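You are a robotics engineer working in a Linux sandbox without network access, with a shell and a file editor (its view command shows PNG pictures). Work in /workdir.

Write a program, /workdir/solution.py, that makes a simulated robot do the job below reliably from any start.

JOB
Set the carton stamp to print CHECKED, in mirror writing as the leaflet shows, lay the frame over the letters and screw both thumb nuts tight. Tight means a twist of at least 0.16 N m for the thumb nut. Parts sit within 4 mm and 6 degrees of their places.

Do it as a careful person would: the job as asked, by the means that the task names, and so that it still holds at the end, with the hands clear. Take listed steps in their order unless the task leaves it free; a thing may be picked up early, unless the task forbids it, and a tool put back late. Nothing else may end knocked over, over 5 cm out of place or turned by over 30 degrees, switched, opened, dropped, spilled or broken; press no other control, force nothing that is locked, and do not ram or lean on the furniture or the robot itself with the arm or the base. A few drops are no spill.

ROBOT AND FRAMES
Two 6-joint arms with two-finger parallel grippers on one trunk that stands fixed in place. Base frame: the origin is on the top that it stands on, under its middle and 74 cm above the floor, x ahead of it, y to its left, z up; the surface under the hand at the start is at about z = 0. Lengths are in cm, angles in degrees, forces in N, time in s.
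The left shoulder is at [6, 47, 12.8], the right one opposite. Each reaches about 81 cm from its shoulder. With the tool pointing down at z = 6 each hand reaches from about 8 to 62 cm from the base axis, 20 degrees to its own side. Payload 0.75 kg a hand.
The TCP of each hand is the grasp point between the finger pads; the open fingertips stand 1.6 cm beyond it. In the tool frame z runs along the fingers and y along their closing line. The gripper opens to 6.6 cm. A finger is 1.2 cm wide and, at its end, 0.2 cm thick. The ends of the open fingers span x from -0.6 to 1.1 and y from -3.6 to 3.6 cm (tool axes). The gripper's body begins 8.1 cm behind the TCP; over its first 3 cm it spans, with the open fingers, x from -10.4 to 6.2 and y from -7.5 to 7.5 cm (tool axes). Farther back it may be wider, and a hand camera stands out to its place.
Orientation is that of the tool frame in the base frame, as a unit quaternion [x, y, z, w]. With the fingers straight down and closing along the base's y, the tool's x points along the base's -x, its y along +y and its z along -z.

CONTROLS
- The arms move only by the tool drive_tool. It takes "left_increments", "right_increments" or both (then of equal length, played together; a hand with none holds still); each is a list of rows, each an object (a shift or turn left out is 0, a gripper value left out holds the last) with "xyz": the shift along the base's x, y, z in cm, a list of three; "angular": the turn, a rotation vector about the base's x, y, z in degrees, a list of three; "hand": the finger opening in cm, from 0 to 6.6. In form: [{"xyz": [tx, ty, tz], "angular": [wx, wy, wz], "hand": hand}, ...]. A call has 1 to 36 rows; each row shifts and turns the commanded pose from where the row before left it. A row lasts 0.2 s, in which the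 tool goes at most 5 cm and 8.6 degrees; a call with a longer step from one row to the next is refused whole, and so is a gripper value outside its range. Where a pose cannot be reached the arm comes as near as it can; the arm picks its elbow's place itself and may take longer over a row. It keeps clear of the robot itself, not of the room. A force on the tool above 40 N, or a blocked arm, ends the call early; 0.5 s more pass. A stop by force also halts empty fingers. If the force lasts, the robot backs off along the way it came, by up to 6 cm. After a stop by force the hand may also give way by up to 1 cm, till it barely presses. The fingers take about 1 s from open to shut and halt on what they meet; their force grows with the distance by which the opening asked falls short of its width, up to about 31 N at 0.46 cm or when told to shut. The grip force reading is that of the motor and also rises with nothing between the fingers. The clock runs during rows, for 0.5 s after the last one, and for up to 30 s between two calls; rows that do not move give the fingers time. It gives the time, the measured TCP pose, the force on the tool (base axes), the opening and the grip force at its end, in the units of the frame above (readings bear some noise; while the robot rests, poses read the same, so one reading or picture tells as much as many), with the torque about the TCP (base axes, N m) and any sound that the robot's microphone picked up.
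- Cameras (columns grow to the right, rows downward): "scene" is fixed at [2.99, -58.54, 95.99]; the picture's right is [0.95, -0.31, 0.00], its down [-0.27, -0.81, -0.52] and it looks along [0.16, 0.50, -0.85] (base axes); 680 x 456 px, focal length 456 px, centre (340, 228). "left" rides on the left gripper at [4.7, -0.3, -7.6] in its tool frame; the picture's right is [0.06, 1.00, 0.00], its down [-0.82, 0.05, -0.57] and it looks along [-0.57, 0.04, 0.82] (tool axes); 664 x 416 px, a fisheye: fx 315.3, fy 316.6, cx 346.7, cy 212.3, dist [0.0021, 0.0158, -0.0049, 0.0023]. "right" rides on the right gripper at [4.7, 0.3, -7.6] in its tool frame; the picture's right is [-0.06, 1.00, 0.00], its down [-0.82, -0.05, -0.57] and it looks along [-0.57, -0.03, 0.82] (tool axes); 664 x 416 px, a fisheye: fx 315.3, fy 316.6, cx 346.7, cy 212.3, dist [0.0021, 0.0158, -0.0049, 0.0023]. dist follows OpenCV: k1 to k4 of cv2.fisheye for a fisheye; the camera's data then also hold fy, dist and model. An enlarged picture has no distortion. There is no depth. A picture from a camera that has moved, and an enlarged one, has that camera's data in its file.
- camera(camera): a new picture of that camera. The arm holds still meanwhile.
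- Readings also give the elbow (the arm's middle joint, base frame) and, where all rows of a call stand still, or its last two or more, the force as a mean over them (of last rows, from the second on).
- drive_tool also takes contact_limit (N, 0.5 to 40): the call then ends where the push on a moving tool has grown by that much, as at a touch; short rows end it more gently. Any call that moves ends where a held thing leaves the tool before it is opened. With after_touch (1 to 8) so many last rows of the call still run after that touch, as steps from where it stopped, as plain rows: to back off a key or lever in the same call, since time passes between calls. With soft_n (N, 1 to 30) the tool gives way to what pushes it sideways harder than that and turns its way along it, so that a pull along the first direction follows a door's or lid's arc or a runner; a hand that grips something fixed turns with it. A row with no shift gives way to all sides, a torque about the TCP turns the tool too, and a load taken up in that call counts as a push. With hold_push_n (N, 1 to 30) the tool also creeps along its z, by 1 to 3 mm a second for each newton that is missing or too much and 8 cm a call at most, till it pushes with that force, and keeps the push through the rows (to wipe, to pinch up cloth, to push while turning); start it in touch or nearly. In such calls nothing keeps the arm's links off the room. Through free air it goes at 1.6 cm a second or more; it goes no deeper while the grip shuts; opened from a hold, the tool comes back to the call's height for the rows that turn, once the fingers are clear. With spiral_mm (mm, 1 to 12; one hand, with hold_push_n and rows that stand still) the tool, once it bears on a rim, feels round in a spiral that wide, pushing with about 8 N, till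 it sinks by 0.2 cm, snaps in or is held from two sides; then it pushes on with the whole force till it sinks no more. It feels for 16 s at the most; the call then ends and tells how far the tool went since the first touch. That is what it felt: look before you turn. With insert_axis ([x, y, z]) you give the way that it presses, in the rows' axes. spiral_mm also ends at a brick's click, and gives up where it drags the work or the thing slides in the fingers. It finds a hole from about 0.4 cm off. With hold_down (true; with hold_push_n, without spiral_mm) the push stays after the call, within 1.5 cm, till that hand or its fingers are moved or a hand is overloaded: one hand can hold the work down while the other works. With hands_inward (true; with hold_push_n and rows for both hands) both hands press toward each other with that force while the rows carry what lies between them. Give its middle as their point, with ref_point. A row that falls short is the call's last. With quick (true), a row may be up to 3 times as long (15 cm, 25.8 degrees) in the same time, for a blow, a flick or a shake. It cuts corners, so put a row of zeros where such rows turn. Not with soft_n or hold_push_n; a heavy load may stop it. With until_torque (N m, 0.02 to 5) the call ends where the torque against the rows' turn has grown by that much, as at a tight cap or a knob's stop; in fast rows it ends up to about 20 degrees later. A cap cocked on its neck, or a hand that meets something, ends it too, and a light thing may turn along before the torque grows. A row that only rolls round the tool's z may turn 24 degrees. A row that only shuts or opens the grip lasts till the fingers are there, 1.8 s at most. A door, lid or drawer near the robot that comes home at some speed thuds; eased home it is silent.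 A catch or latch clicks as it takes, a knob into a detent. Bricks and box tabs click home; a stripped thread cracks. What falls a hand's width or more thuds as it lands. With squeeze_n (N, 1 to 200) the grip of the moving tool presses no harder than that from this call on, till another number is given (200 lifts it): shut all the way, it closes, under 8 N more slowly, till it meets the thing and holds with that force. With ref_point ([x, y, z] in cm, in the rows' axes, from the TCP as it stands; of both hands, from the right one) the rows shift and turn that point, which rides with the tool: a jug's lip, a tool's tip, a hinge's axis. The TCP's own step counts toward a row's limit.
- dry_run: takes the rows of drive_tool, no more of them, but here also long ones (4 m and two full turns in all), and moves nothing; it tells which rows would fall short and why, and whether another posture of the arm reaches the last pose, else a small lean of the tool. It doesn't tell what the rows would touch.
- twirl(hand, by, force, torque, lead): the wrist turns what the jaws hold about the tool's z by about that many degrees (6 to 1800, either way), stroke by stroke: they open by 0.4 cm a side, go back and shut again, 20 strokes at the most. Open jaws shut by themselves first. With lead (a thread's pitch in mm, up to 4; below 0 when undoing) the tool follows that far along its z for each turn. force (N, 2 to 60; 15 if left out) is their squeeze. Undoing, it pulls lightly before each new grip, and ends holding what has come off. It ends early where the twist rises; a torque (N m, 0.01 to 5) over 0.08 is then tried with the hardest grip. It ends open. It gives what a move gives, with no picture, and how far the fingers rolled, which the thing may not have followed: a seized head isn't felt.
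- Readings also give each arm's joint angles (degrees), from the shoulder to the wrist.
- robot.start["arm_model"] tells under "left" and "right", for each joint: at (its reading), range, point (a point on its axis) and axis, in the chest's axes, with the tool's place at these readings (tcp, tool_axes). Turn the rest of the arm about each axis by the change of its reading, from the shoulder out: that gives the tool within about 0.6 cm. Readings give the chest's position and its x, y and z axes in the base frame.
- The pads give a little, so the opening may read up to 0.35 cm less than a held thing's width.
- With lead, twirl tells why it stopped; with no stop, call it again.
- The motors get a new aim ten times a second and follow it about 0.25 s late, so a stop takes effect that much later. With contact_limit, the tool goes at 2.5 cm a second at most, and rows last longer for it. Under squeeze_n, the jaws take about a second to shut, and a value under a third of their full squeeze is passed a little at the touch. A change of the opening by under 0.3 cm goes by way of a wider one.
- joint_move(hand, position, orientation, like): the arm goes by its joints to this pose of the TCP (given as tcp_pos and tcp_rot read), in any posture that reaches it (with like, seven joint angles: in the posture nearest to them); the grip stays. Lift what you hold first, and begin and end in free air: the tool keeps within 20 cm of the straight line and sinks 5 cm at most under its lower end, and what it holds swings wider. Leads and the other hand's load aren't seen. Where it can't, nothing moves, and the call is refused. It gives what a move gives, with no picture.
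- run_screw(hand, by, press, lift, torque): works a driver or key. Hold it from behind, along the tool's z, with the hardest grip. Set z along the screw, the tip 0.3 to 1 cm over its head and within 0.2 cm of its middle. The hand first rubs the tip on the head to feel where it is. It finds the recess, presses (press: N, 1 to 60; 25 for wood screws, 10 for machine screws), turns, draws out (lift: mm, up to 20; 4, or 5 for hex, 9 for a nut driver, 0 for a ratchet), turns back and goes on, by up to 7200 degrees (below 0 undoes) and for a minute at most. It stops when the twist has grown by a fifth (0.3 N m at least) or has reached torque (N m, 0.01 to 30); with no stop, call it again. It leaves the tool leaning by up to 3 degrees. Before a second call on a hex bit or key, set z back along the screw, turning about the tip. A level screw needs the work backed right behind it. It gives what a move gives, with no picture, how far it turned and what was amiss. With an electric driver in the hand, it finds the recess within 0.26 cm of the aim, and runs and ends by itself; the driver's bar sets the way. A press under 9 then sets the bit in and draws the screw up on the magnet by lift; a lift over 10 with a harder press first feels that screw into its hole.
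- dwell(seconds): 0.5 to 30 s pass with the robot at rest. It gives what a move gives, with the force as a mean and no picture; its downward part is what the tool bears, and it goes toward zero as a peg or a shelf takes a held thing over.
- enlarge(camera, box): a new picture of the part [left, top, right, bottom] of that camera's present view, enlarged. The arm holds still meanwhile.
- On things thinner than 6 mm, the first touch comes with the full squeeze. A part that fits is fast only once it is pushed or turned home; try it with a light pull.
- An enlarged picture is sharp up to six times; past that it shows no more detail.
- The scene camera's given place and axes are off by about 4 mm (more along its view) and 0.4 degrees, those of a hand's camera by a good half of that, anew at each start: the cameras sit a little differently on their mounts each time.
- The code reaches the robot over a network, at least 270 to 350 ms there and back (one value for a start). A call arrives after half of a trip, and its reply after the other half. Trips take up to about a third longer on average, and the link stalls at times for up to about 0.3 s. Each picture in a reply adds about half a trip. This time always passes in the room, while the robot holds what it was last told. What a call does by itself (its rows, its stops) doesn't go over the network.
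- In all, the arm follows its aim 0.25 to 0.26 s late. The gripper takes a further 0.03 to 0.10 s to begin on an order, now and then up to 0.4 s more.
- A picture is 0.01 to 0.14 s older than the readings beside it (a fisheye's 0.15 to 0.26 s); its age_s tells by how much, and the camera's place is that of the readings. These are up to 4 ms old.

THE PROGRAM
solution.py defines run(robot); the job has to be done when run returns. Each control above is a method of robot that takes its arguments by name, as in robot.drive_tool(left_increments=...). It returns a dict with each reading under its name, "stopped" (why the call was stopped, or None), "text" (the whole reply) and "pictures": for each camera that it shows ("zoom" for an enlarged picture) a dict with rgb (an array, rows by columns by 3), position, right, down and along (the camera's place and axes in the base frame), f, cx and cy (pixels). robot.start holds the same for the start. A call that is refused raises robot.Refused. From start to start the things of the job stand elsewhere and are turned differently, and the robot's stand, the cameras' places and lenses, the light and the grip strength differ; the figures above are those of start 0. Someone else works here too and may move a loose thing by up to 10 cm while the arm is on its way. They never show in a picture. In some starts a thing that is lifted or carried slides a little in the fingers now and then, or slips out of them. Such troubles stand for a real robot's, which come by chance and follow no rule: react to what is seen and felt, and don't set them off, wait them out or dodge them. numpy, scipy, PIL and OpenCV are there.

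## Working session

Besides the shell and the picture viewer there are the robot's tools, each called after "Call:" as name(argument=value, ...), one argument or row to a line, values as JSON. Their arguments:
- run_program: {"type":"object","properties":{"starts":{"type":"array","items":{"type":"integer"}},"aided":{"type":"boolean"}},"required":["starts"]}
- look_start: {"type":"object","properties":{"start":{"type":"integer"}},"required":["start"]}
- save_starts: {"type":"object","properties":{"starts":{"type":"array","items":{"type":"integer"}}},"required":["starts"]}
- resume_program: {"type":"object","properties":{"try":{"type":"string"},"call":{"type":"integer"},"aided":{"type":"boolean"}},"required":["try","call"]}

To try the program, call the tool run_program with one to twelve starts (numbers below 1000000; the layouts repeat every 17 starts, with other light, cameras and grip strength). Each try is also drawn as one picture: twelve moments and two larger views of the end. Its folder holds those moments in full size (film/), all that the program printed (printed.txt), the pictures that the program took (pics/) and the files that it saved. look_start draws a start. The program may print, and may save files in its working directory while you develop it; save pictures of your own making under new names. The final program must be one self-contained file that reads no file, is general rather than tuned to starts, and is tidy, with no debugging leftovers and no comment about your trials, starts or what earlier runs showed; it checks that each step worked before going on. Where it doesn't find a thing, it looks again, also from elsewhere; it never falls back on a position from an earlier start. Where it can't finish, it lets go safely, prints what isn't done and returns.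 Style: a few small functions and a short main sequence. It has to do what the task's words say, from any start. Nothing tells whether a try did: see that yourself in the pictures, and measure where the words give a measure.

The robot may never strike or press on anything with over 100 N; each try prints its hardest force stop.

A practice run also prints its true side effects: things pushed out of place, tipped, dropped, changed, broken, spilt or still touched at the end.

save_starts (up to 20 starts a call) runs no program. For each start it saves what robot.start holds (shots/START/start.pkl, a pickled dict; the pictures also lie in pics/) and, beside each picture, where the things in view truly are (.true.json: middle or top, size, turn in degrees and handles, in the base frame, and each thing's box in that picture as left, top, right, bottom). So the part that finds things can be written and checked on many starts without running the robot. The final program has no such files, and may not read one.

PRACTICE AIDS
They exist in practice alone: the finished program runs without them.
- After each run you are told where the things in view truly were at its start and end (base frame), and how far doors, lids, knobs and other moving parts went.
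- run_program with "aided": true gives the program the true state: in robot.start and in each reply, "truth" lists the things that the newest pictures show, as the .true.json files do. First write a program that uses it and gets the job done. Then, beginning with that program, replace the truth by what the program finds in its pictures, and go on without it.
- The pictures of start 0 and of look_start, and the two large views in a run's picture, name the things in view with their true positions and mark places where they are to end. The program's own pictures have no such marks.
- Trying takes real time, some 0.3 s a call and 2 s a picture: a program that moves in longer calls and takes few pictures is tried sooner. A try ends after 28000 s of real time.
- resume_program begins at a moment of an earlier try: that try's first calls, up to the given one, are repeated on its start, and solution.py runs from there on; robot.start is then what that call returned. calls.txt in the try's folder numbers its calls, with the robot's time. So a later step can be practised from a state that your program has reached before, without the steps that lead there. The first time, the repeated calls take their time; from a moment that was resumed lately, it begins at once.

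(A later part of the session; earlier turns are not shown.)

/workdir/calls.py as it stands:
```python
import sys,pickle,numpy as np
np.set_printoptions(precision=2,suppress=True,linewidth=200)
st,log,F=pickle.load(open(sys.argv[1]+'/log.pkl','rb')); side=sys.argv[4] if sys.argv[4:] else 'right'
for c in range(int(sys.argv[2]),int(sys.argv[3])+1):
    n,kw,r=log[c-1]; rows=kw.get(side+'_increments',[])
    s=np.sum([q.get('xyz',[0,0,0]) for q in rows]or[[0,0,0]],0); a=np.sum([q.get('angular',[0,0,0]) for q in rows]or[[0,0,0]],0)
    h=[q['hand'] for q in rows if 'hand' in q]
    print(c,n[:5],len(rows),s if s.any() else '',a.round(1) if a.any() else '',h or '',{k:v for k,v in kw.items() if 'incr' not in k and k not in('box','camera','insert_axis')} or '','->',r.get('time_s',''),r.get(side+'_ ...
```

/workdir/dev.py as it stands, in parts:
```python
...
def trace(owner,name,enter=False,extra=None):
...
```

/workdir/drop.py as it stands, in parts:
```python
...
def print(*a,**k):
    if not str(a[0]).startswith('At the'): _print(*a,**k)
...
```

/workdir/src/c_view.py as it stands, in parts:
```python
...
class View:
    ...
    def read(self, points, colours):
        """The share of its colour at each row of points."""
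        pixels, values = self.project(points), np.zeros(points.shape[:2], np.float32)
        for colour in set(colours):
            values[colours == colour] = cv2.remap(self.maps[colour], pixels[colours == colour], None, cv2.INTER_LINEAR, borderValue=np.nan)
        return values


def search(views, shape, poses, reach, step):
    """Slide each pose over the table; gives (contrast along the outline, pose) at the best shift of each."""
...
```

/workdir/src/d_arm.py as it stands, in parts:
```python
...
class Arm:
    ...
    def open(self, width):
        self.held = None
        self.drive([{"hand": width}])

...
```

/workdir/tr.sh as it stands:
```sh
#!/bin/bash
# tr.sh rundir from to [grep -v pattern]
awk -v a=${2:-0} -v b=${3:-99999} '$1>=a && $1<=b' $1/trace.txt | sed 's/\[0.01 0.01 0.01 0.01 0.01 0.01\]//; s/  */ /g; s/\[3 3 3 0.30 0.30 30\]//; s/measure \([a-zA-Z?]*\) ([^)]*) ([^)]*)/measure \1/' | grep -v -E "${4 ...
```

```bash
cd /workdir && ./tr.sh runs/022_start2 94 150 "measure |move|read_letter|reaches|> find|recover|> approach|> lay" 200; for s in 10 12; do echo == $s; ./tr.sh runs/022_start$s 28 9999 "measure|move|read_letter|sink|observe|reaches|> find|recover|> approach|> lay|roll|inspect|> screw|press|close" 200 | sed 's/<bound method.*>> //; s/<function.*> //; s/(9.95 0.00 1.00 y0.0 t0.0) \[0.30 0.30 0.90 8 8 180\]//'; done
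```

```text
 94 210.1 inspect right frame(29.84 -11.22 8.99 y7.9 t10.4) = None #94
 97 215.9 close right = None w 5.01
 99 217.4 measure_held right = None #99 sh0.83 grip [ 6.32 0.05 1.03 6.83 -0.52 0.83]
 104 225.2 measure_held right = None #104 sh0.86 grip [ 6.37 0.07 1.01 9.19 -0.95 0.9 ]
 104 225.2 observe right = (0.47 0.01 4.64 y-180.0 t2.1) [ 0.47 0.01 4.64 -0.3 3.22 -179.96]
 110 232.1 sink right (29.69 -3.68 13.29 y-89.4 t170.8) 0.45 = None n6 miss [-0.06 0.01 -0. -0.24 -0.1 -0.16] F [-0.8, -0.2, 0.7]
 111 232.1 measure_held right = None #111 sh0.86 grip [ 6.38 0.06 1.01 9.56 -1.09 0.85]
 111 232.1 observe right = (0.02 0.07 3.28 y-179.8 t0.5) [ 0.02 0.07 3.28 -0.63 0.43 -179.83]
 114 236.4 sink right (29.69 -3.63 12.37 y-89.4 t170.4) 0.25 = None n3 miss [ 0.08 0.09 0.03 0.2 -0.16 0.33] F [1.3, 1.3, 0.7]
 115 236.4 measure_held right = None #115 sh0.85 grip [ 6.38 0.06 1.01 9.8 -1.14 0.82]
 115 236.4 observe right = (0.06 -0.14 2.41 y179.6 t0.2) [ 0.06 -0.14 2.41 -0.25 -0.27 179.63]
 125 247.8 sink right (29.70 -3.62 9.86 y-89.5 t170.1) 0.25 = None n10 miss [ 0.07 -0.01 -1.13 -0.27 0.22 0.23] F [-0.8, -0.7, 10.7]
 126 247.8 measure_held right = None #126 sh0.83 grip [ 6.39 0.04 1. 9.94 -1.29 0.68]
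 126 247.8 observe right = (-0.02 -0.05 1.06 y180.0 t0.5) [ -0.02 -0.05 1.06 0.64 -0.47 179.97]
 129 250.9 measure_held right = None #129 sh0.87 grip [ 6.37 0.04 1.04 9.76 -1.45 0.65]
 129 250.9 observe right = (-0.10 0.14 4.24 y179.9 t0.3) [ -0.1 0.14 4.24 0.22 0.49 179.94]
 131 253.9 sink right (29.69 -3.66 13.26 y-89.6 t170.1) 0.45 = None n2 miss [-0.01 -0.07 0.32 0.42 -0.12 -0.03] F [2.4, 3.1, -0.1]
 132 253.9 measure_held right = None #132 sh0.86 grip [ 6.37 0.03 1.04 9.91 -1.51 0.63]
 132 253.9 observe right = (-0.06 0.01 3.03 y-180.0 t0.4) [ -0.06 0.01 3.03 0.57 0.07 -180. ]
 133 256.0 sink right (29.69 -3.53 12.36 y-89.6 t170.0) 0.25 = None n1 miss [-0. 0.07 -0.07 0.21 0.03 0.16] F [2.9, 3.7, -0.3]
 134 256.0 measure_held right = None #134 sh0.86 grip [ 6.37 0.03 1.05 9.98 -1.56 0.62]
 134 256.0 observe right = (-0.06 -0.02 2.51 y179.8 t0.2) [ -0.06 -0.02 2.51 -0.3 -0.24 179.83]
 148 271.6 sink right (29.70 -3.53 9.86 y-89.6 t169.9) 0.25 = None n14 miss [ 0.01 -0.01 -1.2 0.02 0.11 0.16] F [-1.2, -2.9, 8.1]
 149 271.6 measure_held right = None #149 sh0.83 grip [ 6.38 0.02 1.02 10.18 -1.5 0.51]
 149 271.6 observe right = (-0.14 -0.01 1.14 y180.0 t0.4) [ -0.14 -0.01 1.14 -0.32 -0.47 179.97]
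== 10
 34 69.7 < approach = Pick(0.00 right hand(0.28 0.00 1.20 y180.0 t180.0) True) 
 120 168.7 check right frame(-0.05 0.02 0.75 y0.1 t1.0) (0.00 0.00 0.20 y0.0 t0.0) [0.35 0.25 0.30 4 1.50 2] = None #120 sh0.96 miss [-0.07 0.03 0.09 -0.12 0.76 0.11]
 120 168.7 < lay_frame = None 
 120 168.7 < find = nut(15.54 -11.76 0.03 y-139.9 t1.1) 
 126 187.8 < approach = Pick(0.00 right hand(0.02 0.10 1.30 y-100.0 t180.0) True) 
 160 236.7 check right nut(10.05 -0.01 1.50 y-0.1 t0.2)  = None #160 sh0.93 miss [ 0.06 -0. 0.58 -0.6 0.43 -0.02]
 169 264.6 check right nut(10.01 -0.00 1.58 y-0.0 t0.7)  = None #169 sh0.94 miss [ 0.12 -0. 0.53 -0.5 0.01 -0.02]
 183 296.6 check right nut(10.07 -0.00 1.53 y-0.0 t0.5)  = None #183 sh0.94 miss [ 0.11 0. 0.46 -0.78 -0.22 -0.04]
 194 327.5 check right nut(10.06 0.00 1.46 y-0.0 t0.8)  = None #194 sh0.93 miss [ 0.08 -0.02 0.41 -0.45 -0.17 0.05]
 209 361.2 check right nut(10.03 -0.02 1.41 y0.0 t0.5)  = None #209 sh0.94 miss [ 0.09 -0.01 0.32 -0.52 -0.08 -0.03]
 223 393.9 check right nut(10.04 -0.01 1.32 y-0.0 t0.5)  = None #223 sh0.94 miss [ 0.1 -0.01 0.27 -0.39 0.02 -0.02]
 237 428.1 check right nut(10.05 -0.01 1.27 y-0.0 t0.4)  = None #237 sh0.93 miss [ 0.07 0.02 0.18 -0.36 -0.14 0.02]
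 252 460.7 check right nut(10.02 0.02 1.18 y0.0 t0.4)  = None #252 sh0.94 miss [ 0.07 0. 0.09 -0.36 -0.44 -0.1 ]
 264 482.8 check right nut(10.02 0.00 1.09 y-0.1 t0.6)  = None #264 sh0.95 miss [ 0.05 -0.04 0.02 -0.36 0.32 0.03]
 285 508.8 < screw_nut = None 
 285 508.8 < find = nut(22.33 -20.65 0.68 y-179.5 t2.0) 
 292 528.8 < approach = Pick(2.40 right hand(0.43 0.00 1.23 y180.0 t165.0) True) 
 296 540.5 STOPPED drive_tool stopped in row 2 (right hand): the force on the tool changed by as much as was asked; the commanded pose now lies on the row's line, as far along as the tool got
 296 540.5 ! screw_nut the right arm was stopped: stopped in row 2 (right hand): the force on the tool changed by as much as was asked; the commanded pose now lies on the row's line, as far along as t
 304 555.8 DROPPED | FOUND
 304 555.8 < find = nut(22.64 -21.07 0.40 y178.1 t0.0) 
 316 601.6 < approach = Pick(3.86 right hand(0.24 -0.00 1.28 y-0.0 t165.0) True) 
 334 633.1 INJECT nut (30.22 -0.99 14.32 y-89.5 t166.2)
 334 633.1 ! screw_nut injected slip
 341 644.1 recognise [ 28.38 -32.48 0.8 ] nut 0 = nut(29.73 -32.31 1.47 y-2.1 t51.1) sh0.39 bl0.00 seen1.00 #339
 341 644.1 recognise [32.09 -0.22 9.9 ] nut 9.10 = nut(31.89 -0.67 10.57 y-103.3 t85.8) sh0.87 bl0.00 seen1.00 #341
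 341 644.1 DROPPED nut[30.0, -19.9, 10.1] y63.0 t0 nut[31.8, -0.5, 10.8] y-105.0 t90 | FOUND nut(31.89 -0.67 10.57 y-103.3 t85.8)
 341 644.1 < find = nut(31.89 -0.67 10.57 y-103.3 t85.8) 
 346 665.6 < approach = Pick(5.87 right hand(0.22 1.25 0.76 y-100.0 t132.0) False) 
 359 686.9 > set_down right (-9.95 0.00 1.00 y0.0 t0.0)
 362 711.8 SOUND ['heard: thud']
 364 714.5 INJECT nut (15.34 -17.08 19.92 y-19.2 t146.8)
 364 714.5 ! set_down injected slip
 364 714.5 ! screw_nut injected slip
 371 727.3 recognise [13.7 -8.73 0.8 ] nut 0 = nut(13.78 -8.38 -0.15 y16.7 t1.9) sh0.89 bl0.00 seen1.00 #369
 371 727.3 DROPPED nut[30.0, -19.9, 10.1] y63.0 t0 nut[13.4, -8.4, 0.6] y127.0 t180 | FOUND nut(13.78 -8.38 -0.15 y16.7 t1.9)
 371 727.3 < find = nut(13.78 -8.38 -0.15 y16.7 t1.9) 
 377 748.0 < approach = Pick(0.53 right hand(0.08 0.06 1.30 y-140.0 t180.0) True) 
 417 803.3 check right nut(-9.90 0.04 1.09 y-120.0 t0.8) (-9.95 0.00 1.00 y0.0 t0.0) [0.30 0.30 0.90 8 8 180] = None #417 sh0.94 miss [ 0.02 0.06 0.12 -1.3 0.13 0.02]
 427 829.9 check right nut(-9.93 0.06 1.12 y0.0 t1.3) (-9.95 0.00 1.00 y0.0 t0.0) [0.30 0.30 0.90 8 8 180] = None #427 sh0.94 miss [ 0.08 0.08 0.13 -1.36 0.18 0.06]
 439 858.2 check right nut(-9.87 0.08 1.13 y0.1 t1.4) (-9.95 0.00 1.00 y0.0 t0.0) [0.30 0.30 0.90 8 8 180] = None #439 sh0.94 miss [ 0.1 -0.06 0.14 -1.14 0.25 0.07]
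 456 892.8 check right nut(-9.85 -0.06 1.14 y0.1 t1.2) (-9.95 0.00 1.00 y0.0 t0.0) [0.30 0.30 0.90 8 8 180] = None #456 sh0.94 miss [ 0.04 -0.01 0.13 -1.11 0.19 -0.07]
 476 930.7 check right nut(-9.91 -0.01 1.13 y-0.1 t1.1) (-9.95 0.00 1.00 y0.0 t0.0) [0.30 0.30 0.90 8 8 180] = None #476 sh0.94 miss [ 0.02 0.02 0.08 -1.59 0.11 -0.01]
 494 967.1 check right nut(-9.93 0.02 1.08 y-0.0 t1.6) (-9.95 0.00 1.00 y0.0 t0.0) [0.30 0.30 0.90 8 8 180] = None #494 sh0.94 miss [ 0.02 0.04 0.1 -1.34 0.19 -0.02]
 512 1003.0 check right nut(-9.93 0.04 1.10 y-0.0 t1.4) (-9.95 0.00 1.00 y0.0 t0.0) [0.30 0.30 0.90 8 8 180] = None #512 sh0.93 miss [-0. 0.02 0.16 -1.37 0.18 -0.02]
 519 1019.0 ! screw_nut the nut does not get tight and may be upside down
 526 1032.1 DROPPED nut[30.0, -19.9, 10.1] y63.0 t0 nut[30.0, 0.0, 10.1] y68.0 t180 | FOUND
 526 1032.1 < find = nut(30.22 -0.21 10.26 y-90.0 t178.6) 
 537 1073.2 < approach = Pick(22.59 right hand(-0.02 0.10 -1.35 y-80.0 t0.0) False) 
 545 1089.8 > set_down right (-9.95 0.00 1.00 y0.0 t0.0)
 555 1119.4 < set_down = None 
 555 1119.4 < find = nut(15.54 -17.67 0.60 y20.6 t180.0) 
 563 1146.9 < approach = Pick(10.76 right hand(-0.99 0.36 -0.97 y-20.0 t36.0) False) 
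 567 1159.6 STOPPED drive_tool stopped in row 2 (right hand): the force on the tool changed by as much as was asked; the commanded pose now lies on the row's line, as far along as the tool got
 567 1159.6 ! screw_nut the right arm was stopped: stopped in row 2 (right hand): the force on the tool changed by as much as was asked; the commanded pose now lies on the row's line, as far along as 
 575 1176.2 DROPPED | FOUND
 575 1176.2 < find = nut(16.10 -17.46 0.80 y20.6 t176.7) 
 581 1198.8 < approach = Pick(10.88 right hand(-0.80 -0.67 -0.97 y40.0 t36.0) False) 
 589 1214.2 > set_down right (-9.95 0.00 1.00 y0.0 t0.0)
 599 1236.5 < set_down = None 
 599 1236.5 < find = nut(15.85 -17.70 1.22 y9.7 t90.0) 
 608 1259.0 < approach = Pick(6.19 left hand(-0.97 -0.81 0.76 y40.0 t132.0) False) 
 618 1276.7 > set_down left (-9.95 0.00 1.00 y0.0 t0.0)
 628 1307.2 < set_down = None 
 628 1307.2 < find = nut(11.22 -3.51 0.60 y-150.0 t0.0) 
 636 1326.6 < approach = Pick(0.49 right hand(-0.08 -0.06 1.30 y40.0 t180.0) True) 
 724 1428.1 check right nut(-9.83 -0.01 1.58 y60.1 t0.3) (-9.95 0.00 1.00 y0.0 t0.0) [0.30 0.30 0.90 8 8 180] = None #724 sh0.95 miss [ 0.09 0.02 0.65 -0.87 0.56 -0.04]
 743 1465.2 check right nut(-9.86 0.02 1.65 y-0.0 t1.0) (-9.95 0.00 1.00 y0.0 t0.0) [0.30 0.30 0.90 8 8 180] = None #743 sh0.95 miss [ 0.09 0.03 0.62 -0.95 0.48 -0. ]
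 761 1501.3 check right nut(-9.86 0.03 1.62 y-0.0 t1.1) (-9.95 0.00 1.00 y0.0 t0.0) [0.30 0.30 0.90 8 8 180] = None #761 sh0.94 miss [ 0.12 0.05 0.53 -1.15 0.52 0.04]
 777 1534.3 check right nut(-9.83 0.05 1.53 y0.0 t1.3) (-9.95 0.00 1.00 y0.0 t0.0) [0.30 0.30 0.90 8 8 180] = None #777 sh0.94 miss [ 0.09 0.01 0.42 -0.81 0.44 0.04]
 794 1568.8 check right nut(-9.86 0.01 1.42 y0.0 t0.9) (-9.95 0.00 1.00 y0.0 t0.0) [0.30 0.30 0.90 8 8 180] = None #794 sh0.94 miss [ 0.14 -0. 0.41 -0.62 0.4 -0.01]
 805 1596.7 check right nut(-9.81 -0.00 1.41 y-0.0 t0.7) (-9.95 0.00 1.00 y0.0 t0.0) [0.30 0.30 0.90 8 8 180] = None #805 sh0.94 miss [ 0.13 0.01 0.29 -0.86 0.51 0. ]
 817 1625.0 check right nut(-9.82 0.01 1.29 y-0.0 t1.0) (-9.95 0.00 1.00 y0.0 t0.0) [0.30 0.30 0.90 8 8 180] = None #817 sh0.95 miss [ 0.14 0. 0.29 -0.7 0.5 -0.01]
 836 1661.6 check right nut(-9.81 0.00 1.29 y-0.0 t0.9) (-9.95 0.00 1.00 y0.0 t0.0) [0.30 0.30 0.90 8 8 180] = None #836 sh0.92 miss [ 0.09 0.01 0.17 -0.89 0.46 0. ]
 854 1689.4 check right nut(-9.86 0.01 1.17 y-0.0 t1.0) (-9.95 0.00 1.00 y0.0 t0.0) [0.30 0.30 0.90 8 8 180] = None #854 sh0.93 miss [ 0.09 -0.07 -0.06 -0.41 -0.16 0.11]
 877 1717.1 < screw_nut = None 
== 12
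 34 70.8 < approach = Pick(0.30 right hand(0.28 0.00 1.50 y180.0 t180.0) True) 
 68 111.8 ! lay_frame the stamp is not seen where it should be
 68 111.8 > set_down right (0.00 0.00 0.20 y0.0 t0.0)
 77 128.8 < set_down = None 
 77 128.8 < find = frame(39.63 -34.89 1.53 y81.8 t0.0) 
 82 132.1 < approach = Pick(0.00 right hand(0.28 0.00 1.20 y180.0 t180.0) True) 
 100 158.0 INJECT frame (30.01 -9.88 14.12 y-90.0 t179.4)
 100 158.0 ! lay_frame injected slip
 107 169.4 recognise [ 32. -10.04 1.9 ] frame 0.80 = frame(30.02 -10.19 9.79 y90.3 t3.8) sh0.89 bl0.97 seen0.91 #105
 107 169.4 DROPPED frame[29.9, -10.2, 9.9] y-89.0 t3 | FOUND frame(30.02 -10.19 9.79 y90.3 t3.8)
 107 169.4 < find = frame(30.02 -10.19 9.79 y90.3 t3.8) 
 113 189.9 < approach = Pick(1.09 right hand(0.28 0.00 1.50 y180.0 t180.0) True) 
 132 216.1 INJECT frame (30.01 -10.04 15.10 y-90.0 t177.2)
 132 216.1 ! lay_frame injected slip
 139 227.3 recognise [32.09 -8.88 1.9 ] frame 0.80 = frame(29.98 -10.17 9.85 y90.9 t4.2) sh0.89 bl0.97 seen0.93 #137
 139 227.3 DROPPED frame[29.8, -10.0, 9.9] y-89.0 t3 | FOUND frame(29.98 -10.17 9.85 y90.9 t4.2)
 139 227.3 < find = frame(29.98 -10.17 9.85 y90.9 t4.2) 
 145 245.8 < approach = Pick(1.40 right hand(0.28 0.00 1.50 y180.0 t180.0) True) 
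 182 293.3 check right frame(0.10 -0.02 0.40 y-179.8 t0.3) (0.00 0.00 0.20 y180.0 t0.0) [0.35 0.25 0.30 4 1.50 2] = None #182 sh0.97 miss [ 0.28 0.03 0.23 -0.42 0.31 0.11]
 182 293.3 < lay_frame = None 
 182 293.3 < find = nut(50.29 -37.99 0.41 y-179.6 t1.8) 
 188 314.9 < approach = Pick(0.00 right hand(0.05 0.09 1.30 y-120.0 t180.0) True) 
 228 371.9 check right nut(9.90 0.08 1.52 y-0.1 t0.8)  = None #228 sh0.94 miss [ 0.05 0.07 0.55 -0.17 0.9 0.01]
 237 400.1 check right nut(10.00 0.07 1.55 y0.0 t0.9)  = None #237 sh0.95 miss [ 0.11 0.09 0.48 -0.29 0.81 0.02]
 252 433.1 check right nut(10.06 0.09 1.48 y0.0 t0.9)  = None #252 sh0.92 miss [ 0.09 0.15 0.42 -0.73 0.32 -0.04]
 267 469.5 check right nut(10.04 0.15 1.42 y-0.0 t0.8)  = None #267 sh0.93 miss [ 0.11 0.14 0.3 -0.9 0.48 -0.04]
 281 503.5 check right nut(10.06 0.14 1.30 y-0.0 t1.0)  = None #281 sh0.94 miss [ 0.16 0.06 0.2 -0.65 -0.35 0.05]
 291 532.1 check right nut(10.11 0.06 1.20 y0.0 t0.7)  = None #291 sh0.94 miss [ 0.24 0.06 0.14 -0.58 -0.27 -0.1 ]
 306 564.0 check right nut(10.19 0.06 1.14 y-0.1 t0.6)  = None #306 sh0.93 miss [ 0.18 0.03 0.06 -0.55 -0.35 -0.02]
 321 598.0 check right nut(10.13 0.03 1.06 y-0.0 t0.7)  = None #321 sh0.94 miss [ 0.22 0.05 0. -0.5 -0.55 0.06]
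 334 621.6 check right nut(10.17 0.05 1.00 y0.1 t0.7)  = None #334 sh0.94 miss [ 0.17 -0.05 -0.2 -0. -0.05 -0.13]
 353 644.6 < screw_nut = None 
 353 644.6 < find = nut(30.78 -29.85 0.83 y-119.7 t1.9) 
 360 666.6 < approach = Pick(1.60 right hand(0.22 0.38 1.23 y-120.0 t165.0) True) 
 369 685.7 SOUND ['heard: thud']
 371 688.4 INJECT nut (31.20 -27.64 18.65 y160.5 t166.7)
 371 688.4 ! screw_nut injected slip
 378 698.5 recognise [ 31.15 -30.26 0.8 ] nut 0 = nut(31.14 -30.14 0.11 y40.2 t2.0) sh0.92 bl0.00 seen1.00 #378
 378 698.5 DROPPED nut[31.0, -30.1, 0.6] y35.0 t0 nut[30.0, -20.0, 10.1] y73.0 t0 | FOUND nut(31.14 -30.14 0.11 y40.2 t2.0)
 378 698.5 < find = nut(31.14 -30.14 0.11 y40.2 t2.0) 
 384 723.1 < approach = Pick(0.67 right hand(-0.02 -0.10 1.30 y80.0 t180.0) True) 
 394 745.4 INJECT nut (30.76 -17.51 18.72 y-178.6 t178.3)
 394 745.4 ! screw_nut injected slip
 401 754.9 recognise [ 36.29 -32.51 0.8 ] nut 0 = nut(36.29 -32.53 0.67 y13.6 t86.0) sh0.80 bl0.00 seen1.00 #399
 401 754.9 DROPPED nut[36.0, -32.3, 1.3] y-167.0 t90 nut[30.0, -20.0, 10.1] y73.0 t0 | FOUND nut(36.29 -32.53 0.67 y13.6 t86.0)
 401 754.9 < find = nut(36.29 -32.53 0.67 y13.6 t86.0) 
 407 774.9 < approach = Pick(5.89 right hand(0.22 1.25 0.76 y-100.0 t132.0) False) 
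 413 788.3 > set_down right (-9.95 0.00 1.00 y0.0 t0.0)
 422 814.1 < set_down = None 
 422 814.1 < find = nut(6.41 -22.45 0.60 y-30.0 t0.0) 
 429 831.5 < approach = Pick(0.18 right hand(0.09 0.03 1.30 y-160.0 t180.0) True) 
 474 893.2 check right nut(-9.94 -0.03 0.95 y-159.7 t0.2) (-9.95 0.00 1.00 y0.0 t0.0) [0.30 0.30 0.90 8 8 180] = None #474 sh0.93 miss [ 0.03 0.03 0.05 -1.06 -0.69 0.07]
 483 918.4 check right nut(-9.92 0.03 1.05 y0.1 t1.3) (-9.95 0.00 1.00 y0.0 t0.0) [0.30 0.30 0.90 8 8 180] = None #483 sh0.92 miss [ 0.02 0.01 0.09 -1.03 -0.59 0.01]
 501 953.3 check right nut(-9.93 0.01 1.09 y0.0 t1.2) (-9.95 0.00 1.00 y0.0 t0.0) [0.30 0.30 0.90 8 8 180] = None #501 sh0.93 miss [-0.03 -0.04 0.05 -0.98 -1.04 0.01]
 512 981.0 check right nut(-9.98 -0.04 1.05 y0.0 t1.4) (-9.95 0.00 1.00 y0.0 t0.0) [0.30 0.30 0.90 8 8 180] = None #512 sh0.93 miss [-0.02 0.01 0.08 -0.63 -0.55 0.06]
 530 1016.0 check right nut(-9.97 0.01 1.08 y0.1 t0.8) (-9.95 0.00 1.00 y0.0 t0.0) [0.30 0.30 0.90 8 8 180] = None #530 sh0.94 miss [-0.13 0.03 0.04 -1. -1.34 0.02]
 547 1050.8 check right nut(-10.08 0.03 1.04 y0.0 t1.7) (-9.95 0.00 1.00 y0.0 t0.0) [0.30 0.30 0.90 8 8 180] = None #547 sh0.93 miss [-0.09 0.05 0.03 -0.78 -0.69 0.01]
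 565 1086.8 check right nut(-10.04 0.05 1.03 y0.0 t1.0) (-9.95 0.00 1.00 y0.0 t0.0) [0.30 0.30 0.90 8 8 180] = None #565 sh0.93 miss [-0.12 0.04 0.03 -0.61 -1.11 -0.02]
 577 1109.9 ! screw_nut the nut does not get tight and may be upside down
 585 1122.8 DROPPED nut[30.0, 0.0, 10.1] y85.0 t180 nut[30.0, -19.9, 10.1] y73.0 t0 | FOUND
 585 1122.8 < find = nut(30.22 -0.06 10.13 y-90.1 t178.7) 
 590 1147.6 ! approach the nut is out of reach
 590 1147.6 ! screw_nut the nut is out of reach
 597 1171.2 recognise [30.39 -0.13 9.9 ] nut 9.10 = nut(30.31 -0.10 9.96 y39.7 t2.3) sh0.91 bl0.00 seen1.00 #597
 597 1171.2 DROPPED nut[30.0, 0.0, 10.1] y85.0 t180 nut[30.0, -19.9, 10.1] y73.0 t0 | FOUND nut(30.31 -0.10 9.96 y39.7 t2.3)
 602 1181.6 check left nut(-9.95 0.00 1.60 y0.0 t0.0) (-9.95 0.00 1.00 y0.0 t0.0) [0.30 0.30 0.90 8 8 180] = None #602 sh0.94 miss [ 0. -0.03 0.02 -0.06 1.06 0.01]
 613 1209.4 check left nut(-9.95 -0.03 1.02 y0.0 t1.1) (-9.95 0.00 1.00 y0.0 t0.0) [0.30 0.30 0.90 8 8 180] = None #613 sh0.94 miss [ 0.09 -0.04 -0.03 -0.61 0.89 -0.06]
 624 1237.7 recognise [30.11 -0.14 9.74] nut 9.14 = nofit #624
 624 1237.7 ! check the nut does not sit in its place
 624 1237.7 ! screw_nut the nut does not sit in its place
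 631 1252.7 DROPPED nut[54.0, 11.7, 0.6] y10.0 t0 nut[30.0, -19.9, 10.1] y73.0 t0 | FOUND
 659 1307.7 recognise [54.22 11.94 0.8 ] nut 0 = nut(54.21 11.95 0.52 y-179.7 t1.5) sh0.92 bl0.00 seen0.73 #659
 659 1307.7 survey [[8 6 60] [28 4 90] [40 14 120] [44 36 0] [27 38 0] [9 26 150]] = True A(36.43 11.70 1.62 y-91.9 t0.5) E(13.80 25.14 1.18 y-32.6 t0.7) D(44.16 -8.16 1.18 y-177.8 t0.8) H(9.12 12.03 
 659 1307.7 < find = nut(54.21 11.95 0.52 y-179.7 t1.5) 
 686 1420.4 < approach = Pick(5.54 left hand(0.43 0.00 1.23 y180.0 t165.0) True) 
 726 1479.6 check left nut(-9.91 -0.08 1.63 y160.0 t0.3) (-9.95 0.00 1.00 y0.0 t0.0) [0.30 0.30 0.90 8 8 180] = None #726 sh0.95 miss [ 0.1 -0.08 0.55 0.05 -0.27 0.12]
 740 1510.8 check left nut(-9.85 -0.08 1.55 y0.1 t0.3) (-9.95 0.00 1.00 y0.0 t0.0) [0.30 0.30 0.90 8 8 180] = None #740 sh0.95 miss [ 0.06 -0.06 0.5 -0.31 -0.11 0.08]
 754 1544.3 check left nut(-9.89 -0.06 1.50 y0.1 t0.3) (-9.95 0.00 1.00 y0.0 t0.0) [0.30 0.30 0.90 8 8 180] = None #754 sh0.94 miss [ 0.03 0.05 0.44 0.61 -0.06 -0.08]
 772 1580.2 check left nut(-9.92 0.05 1.44 y-0.1 t0.6) (-9.95 0.00 1.00 y0.0 t0.0) [0.30 0.30 0.90 8 8 180] = None #772 sh0.94 miss [ 0. 0. 0.43 0.2 0.09 -0.13]
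 791 1616.5 check left nut(-9.95 0.00 1.43 y-0.1 t0.2) (-9.95 0.00 1.00 y0.0 t0.0) [0.30 0.30 0.90 8 8 180] = None #791 sh0.94 miss [ 0.01 -0.04 0.32 0. -0.04 -0.17]
 810 1652.9 check left nut(-9.94 -0.04 1.32 y-0.2 t0.0) (-9.95 0.00 1.00 y0.0 t0.0) [0.30 0.30 0.90 8 8 180] = None #810 sh0.94 miss [ 0.03 -0.07 0.23 0.06 0.1 -0.13]
 829 1690.0 check left nut(-9.92 -0.07 1.23 y-0.1 t0.1) (-9.95 0.00 1.00 y0.0 t0.0) [0.30 0.30 0.90 8 8 180] = None #829 sh0.95 miss [ 0.01 -0.08 0.14 0.05 0.2 0.07]
 847 1724.6 check left nut(-9.94 -0.08 1.14 y0.1 t0.2) (-9.95 0.00 1.00 y0.0 t0.0) [0.30 0.30 0.90 8 8 180] = None #847 sh0.93 miss [ 0.03 -0.09 0.07 0.17 0.43 -0.05]
 865 1751.7 check left nut(-9.92 -0.09 1.07 y-0.0 t0.5) (-9.95 0.00 1.00 y0.0 t0.0) [0.30 0.30 0.90 8 8 180] = None #865 sh0.95 miss [ 0.06 -0.05 0.03 0.58 0.48 -0.06]
 882 1772.1 < screw_nut = None 
```

```bash
cd /workdir && ./tr.sh runs/022_start10 285 297 "recogn" 220; python3 calls.py runs/022_start10 290 297; ./tr.sh runs/022_start12 585 591 "recogn" 220;  ./tr.sh runs/022_start12 612 625 "recogn" 220; python3 calls.py runs/022_start12 612 624 left
```

```text
 285 508.8 < screw_nut = None 
 285 508.8 > screw_nut nut (-9.95 0.00 1.00 y0.0 t0.0)
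 285 508.8 > find nut (-9.95 0.00 1.00 y0.0 t0.0)
 285 508.8 < find = nut(22.33 -20.65 0.68 y-179.5 t2.0) 
 285 508.8 > approach nut(22.33 -20.65 0.68 y-179.5 t2.0) (-9.95 0.00 1.00 y0.0 t0.0)
 286 508.8 reaches right (21.88 -20.62 1.91 y1.0 t164.0) = True 
 290 528.8 move right (19.96 -20.42 8.63 y1.0 t164.0) 0.80 = None n1 miss [-0.27 0.12 -0.41 -0.44 0.34 -0.31] F [0.6, 0.4, 1.1]
 291 528.8 measure nut (22.72 -21.13 0.58 y-179.5 t0.0)  = (22.71 -21.12 0.57 y178.7 t0.0) #291 sh0.94 e [ 0.18 0.11 0.05 1.8 -0.42 -2.35]
 291 528.8 inspect right nut(22.33 -20.65 0.68 y-179.5 t2.0) = None #291
 292 528.8 reaches right (22.28 -21.11 1.80 y-1.3 t165.0) = True 
 292 528.8 < approach = Pick(2.40 right hand(0.43 0.00 1.23 y180.0 t165.0) True) 
 294 537.2 move right (21.56 -21.09 4.50 y-1.3 t165.0) 0.15 = None n2 miss [-0.06 0.09 0.07 -0.14 0.05 0.14] F [0.5, -0.2, 1.5]
 295 537.2 measure nut (22.64 -21.07 0.44 y178.7 t0.0)  = (22.64 -21.07 0.40 y178.1 t0.0) #295 sh0.95 e [ 0.17 0.06 0.06 1.91 -0.61 -2.37]
 295 537.2 inspect right nut(22.71 -21.12 0.57 y178.7 t0.0) = None #295
 296 540.5 STOPPED drive_tool stopped in row 2 (right hand): the force on the tool changed by as much as was asked; the commanded pose now lies on the row's line, as far along as the tool got
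 296 540.5 ! move the right arm was stopped: stopped in row 2 (right hand): the force on the tool changed by as much as was asked; the commanded pose now lies on the row's line, as far along as the tool got
 296 540.5 ! screw_nut the right arm was stopped: stopped in row 2 (right hand): the force on the tool changed by as much as was asked; the commanded pose now lies on the row's line, as far along as the tool got
 296 540.5 > recover (-9.95 0.00 1.00 y0.0 t0.0)
290 drive 6 [ -0.19  -0.19 -10.35] [ 0.2 -2.4  0.7]   -> 528.8 [20.04, -20.65, 9.0] [0.6, 0.4, 1.1] 3.77  
291 enlar 0     ->      [ 22.43 -20.33  17.54]
292 dry_r 5 [ 2.07 -0.5  -7.67] [ 1.1  1.3 -2.1]   ->      
293 drive 3 [ 1.34 -0.51 -4.55] [ 1.2  1.3 -2.1]   -> 536.0 [21.02, -21.08, 4.55] [0.6, 0.2, 1.5] 3.77  
294 drive 1 [ 0.36 -0.08 -0.1 ] [ 0.3  0.2 -0.4]   -> 537.2 [21.44, -21.24, 4.38] [0.5, -0.2, 1.5] 3.77  
295 enlar 0     ->      [ 24.03 -21.29  12.85]
296 drive 2 [ 0.6   0.14 -2.82] [-0.2  0.2 -0.5]  {'contact_limit': 20} -> 540.5 [22.01, -20.88, 1.63] [-1.2, 0.2, 3.5] 3.77 stopped in row 2 (right hand): the force on the tool changed by as much as was asked; the commanded pose now lies on the row's line, as far along as the tool got 
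297 drive 1   [4.2]  -> 541.7 [21.99, -20.96, 1.64] [-0.2, -1.0, 0.1] 4.16  
 585 1122.8 DROPPED nut[30.0, 0.0, 10.1] y85.0 t180 nut[30.0, -19.9, 10.1] y73.0 t0 | FOUND
 585 1122.8 < recover = None 
 585 1122.8 > screw_nut nut (-9.95 0.00 1.00 y0.0 t0.0)
 585 1122.8 > find nut (-9.95 0.00 1.00 y0.0 t0.0)
 585 1122.8 < find = nut(30.22 -0.06 10.13 y-90.1 t178.7) 
 585 1122.8 > approach nut(30.22 -0.06 10.13 y-90.1 t178.7) (-9.95 0.00 1.00 y0.0 t0.0)
 587 1139.7 reaches left (30.14 -0.02 11.48 y-10.1 t178.7) = True 
 589 1147.6 move left (30.21 0.12 18.48 y-10.1 t178.7) 0.80 = None n0 miss [-0.08 -0.1 0.46 -0.88 -0.94 -0.48] F [-2.2, 4.0, -1.0]
 590 1147.6 inspect left nut(30.22 -0.06 10.13 y-90.1 t178.7) = None #590
 590 1147.6 ! approach the nut is out of reach
 590 1147.6 ! screw_nut the nut is out of reach
 590 1147.6 > recover (-9.95 0.00 1.00 y0.0 t0.0)
 612 1209.4 move left (30.16 -0.14 12.27 y-95.0 t180.0) 0.30 = None n3 miss [-0.13 -0.06 -0.06 -0.06 -0.49 -0.32] F [2.4, -4.4, 1.2]
 613 1209.4 measure stamp (30.19 -10.08 9.10 y-90.0 t0.0) [0.02 0.02 0.02 0.10 0.10 0.10] 1.00 = (30.16 -10.09 9.10 y-90.0 t0.0) #613 sh0.71 e [ 0.06 -0.2 0.14 -0.31 1.06 1.71]
 613 1209.4 check left nut(-9.95 -0.03 1.02 y0.0 t1.1) (-9.95 0.00 1.00 y0.0 t0.0) [0.30 0.30 0.90 8 8 180] = None #613 sh0.94 miss [ 0.09 -0.04 -0.03 -0.61 0.89 -0.06]
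 617 1214.5 sink left (30.13 -0.23 11.52 y-95.0 t180.0) 0.20 = None n4 miss [ 0.06 -0.07 -0.07 -0.13 0.08 0.09] F [1.5, -4.4, 1.1]
 618 1216.6 close left 12 = None w 2.40
 619 1224.7 roll left 288 8 0.10 = None tool (30.45 -0.20 12.65 y-22.3 t177.6) j6 -140 w 2.39 twist -0.00 F [2.7, -3.4, 6.6]
 623 1237.7 move left (30.13 -0.23 12.22 y-95.0 t180.0) 0.30 = None n3 miss [ 0.09 0.06 0.16 -0.06 -0.32 0.1 ] F [2.4, -4.5, 0.1]
 624 1237.7 measure stamp (30.17 -10.09 9.10 y-90.0 t0.0) [0.02 0.02 0.02 0.10 0.10 0.10] 1.00 = (30.16 -10.08 9.10 y-90.0 t0.0) #624 sh0.91 e [ 0.07 -0.2 0.15 -0.21 1.26 1.78]
 624 1237.7 ! check the nut does not sit in its place
 624 1237.7 ! screw_nut the nut does not sit in its place
 624 1237.7 > recover (-9.95 0.00 1.00 y0.0 t0.0)
612 drive 1 [0.14 0.05 0.53] [-1.1 -2.   0.7]   -> 1209.4 [30.28, 0.14, 12.2] [2.4, -4.4, 1.2] 3.82  
613 enlar 0     ->      [30.04 -4.54 19.66]
614 drive 1 [-0.15 -0.12 -0.2 ] [-0.  -0.7 -0.3]   -> 1211.4 [30.2, 0.05, 11.91] [2.0, -4.0, -0.3] 3.82  
615 drive 1 [-0.09 -0.05 -0.2 ] [ 0.1 -0.2 -0.2]   -> 1212.5 [30.09, -0.02, 11.93] [0.7, -1.0, 0.1] 3.82  
616 drive 1 [-0.02 -0.   -0.2 ] [-0.   0.2  0.1]   -> 1213.5 [30.11, -0.08, 11.92] [2.2, -2.8, 1.6] 3.82  
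617 drive 1 [-0.03  0.04 -0.2 ] [0.  0.3 0.1]   -> 1214.5 [30.01, 0.04, 11.45] [1.5, -4.4, 1.1] 3.82  
618 drive 1   [0] {'squeeze_n': 12} -> 1216.6 [30.0, 0.07, 11.47] [2.5, -2.3, 0.6] 2.4  
619 drive 36 [ 0.    0.   -0.08] [   5.8    2.1 -287.9]  {'until_torque': 0.08} -> 1224.7 [30.4, 0.0, 12.52] [2.7, -3.4, 6.6] 2.39  
620 drive 1   [3.8]  -> 1227.1 [30.39, 0.0, 12.52] [0.7, -1.7, 0.4] 3.79  
621 drive 36 [-0.3  -0.03 -0.4 ] [-11.1  -2.3 265.2]   -> 1235.2 [29.42, -0.03, 11.4] [1.1, -4.6, 0.5] 3.79  
622 drive 3 [-0.02 -0.   -0.03] [-0.5  0.  22.1]   -> 1236.6 [29.42, -0.03, 11.17] [1.9, -2.7, 0.2] 3.79  
623 drive 1 [0.65 0.   0.91] [-1.5 -1.8  0.8]   -> 1237.7 [29.98, -0.09, 11.92] [2.4, -4.5, 0.1] 3.79  
624 enlar 0     ->      [29.58 -4.79 19.4 ]
```

```bash
cd /workdir && python3 - <<'F'
import glob,re
for d in sorted(glob.glob('runs/01[4689]*')+glob.glob('runs/02*')):
    try: L=open(d+'/trace.txt').read().split('\n')
    except: continue
    out=[]; last=None
    for l in L:
        m=re.search(r'observe \w+ = \((\S+) (\S+) (\S+) y',l)
        if m: last=float(m[3])
        m=re.search(r'check \w+ nut.*miss \[\s*(\S+)\s+(\S+)\s+(\S+)',l)
        if m and last is not None: out.append('%.2f/%s'%(last-1,m[3])); last=None
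    if out: print(d[5:],*out)
F
```

```text
(no output)
```

```bash
cd /workdir && python3 - <<'F'
import glob,re
for d in sorted(glob.glob('runs/01[4689]*')+glob.glob('runs/02*')):
    try: L=open(d+'/trace.txt').read().split('\n')
    except: continue
    out=[]; last=None
    for l in L:
        m=re.search(r'observe +\w+ = \((\S+) (\S+) (\S+) y',l)
        if m: last=float(m[3])
        m=re.search(r'check +\w+ nut.*miss \[\s*(\S+)\s+(\S+)\s+(\S+)',l)
        if m and last is not None: out.append('%.2f/%s'%(last-1,m[3])); last=None
    if out: print(d[5:],*out)
F
```

```text
014_start17 0.64/0.56 0.62/0.66
014_start19 0.53/0.58 0.61/0.65
014_start21 0.53/0.63 0.66/0.55
014_start23 0.61/0.54 0.78/0.68
014_start26 0.55/0.61 0.53/0.59
016_start20 0.65/0.57
016_start22 0.54/0.54 0.36/0.58
016_start24 0.62/0.6 0.45/0.52
016_start25 0.78/0.51 0.56/0.56
016_start27 0.47/0.52
016_start32 0.58/0.53 0.64/0.62 0.02/0.08
018_start20 0.67/0.58 0.55/0.63
018_start24 0.49/0.57 0.56/0.58
018_start27 0.56/0.57 0.35/0.58
018_start28 0.63/0.59 0.56/0.55
018_start32 0.53/0.67 0.59/0.66
019_start30 0.52/0.63 0.46/0.54
019_start34 0.54/0.5 0.61/0.62
019_start35 0.42/0.5 0.60/0.64
019_start36 0.51/0.61 0.45/0.43
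019_start38 0.48/0.6 0.66/0.55
019_start40 0.54/0.54 0.83/0.64
019_start43 0.53/0.59 0.47/0.52
020_start36 0.53/0.63 0.53/0.6
020_start43 0.50/0.57 0.45/0.52
022_start10 0.50/0.58 0.09/0.12 0.58/0.65
022_start12 0.52/0.55 -0.05/0.05 0.63/0.55
```

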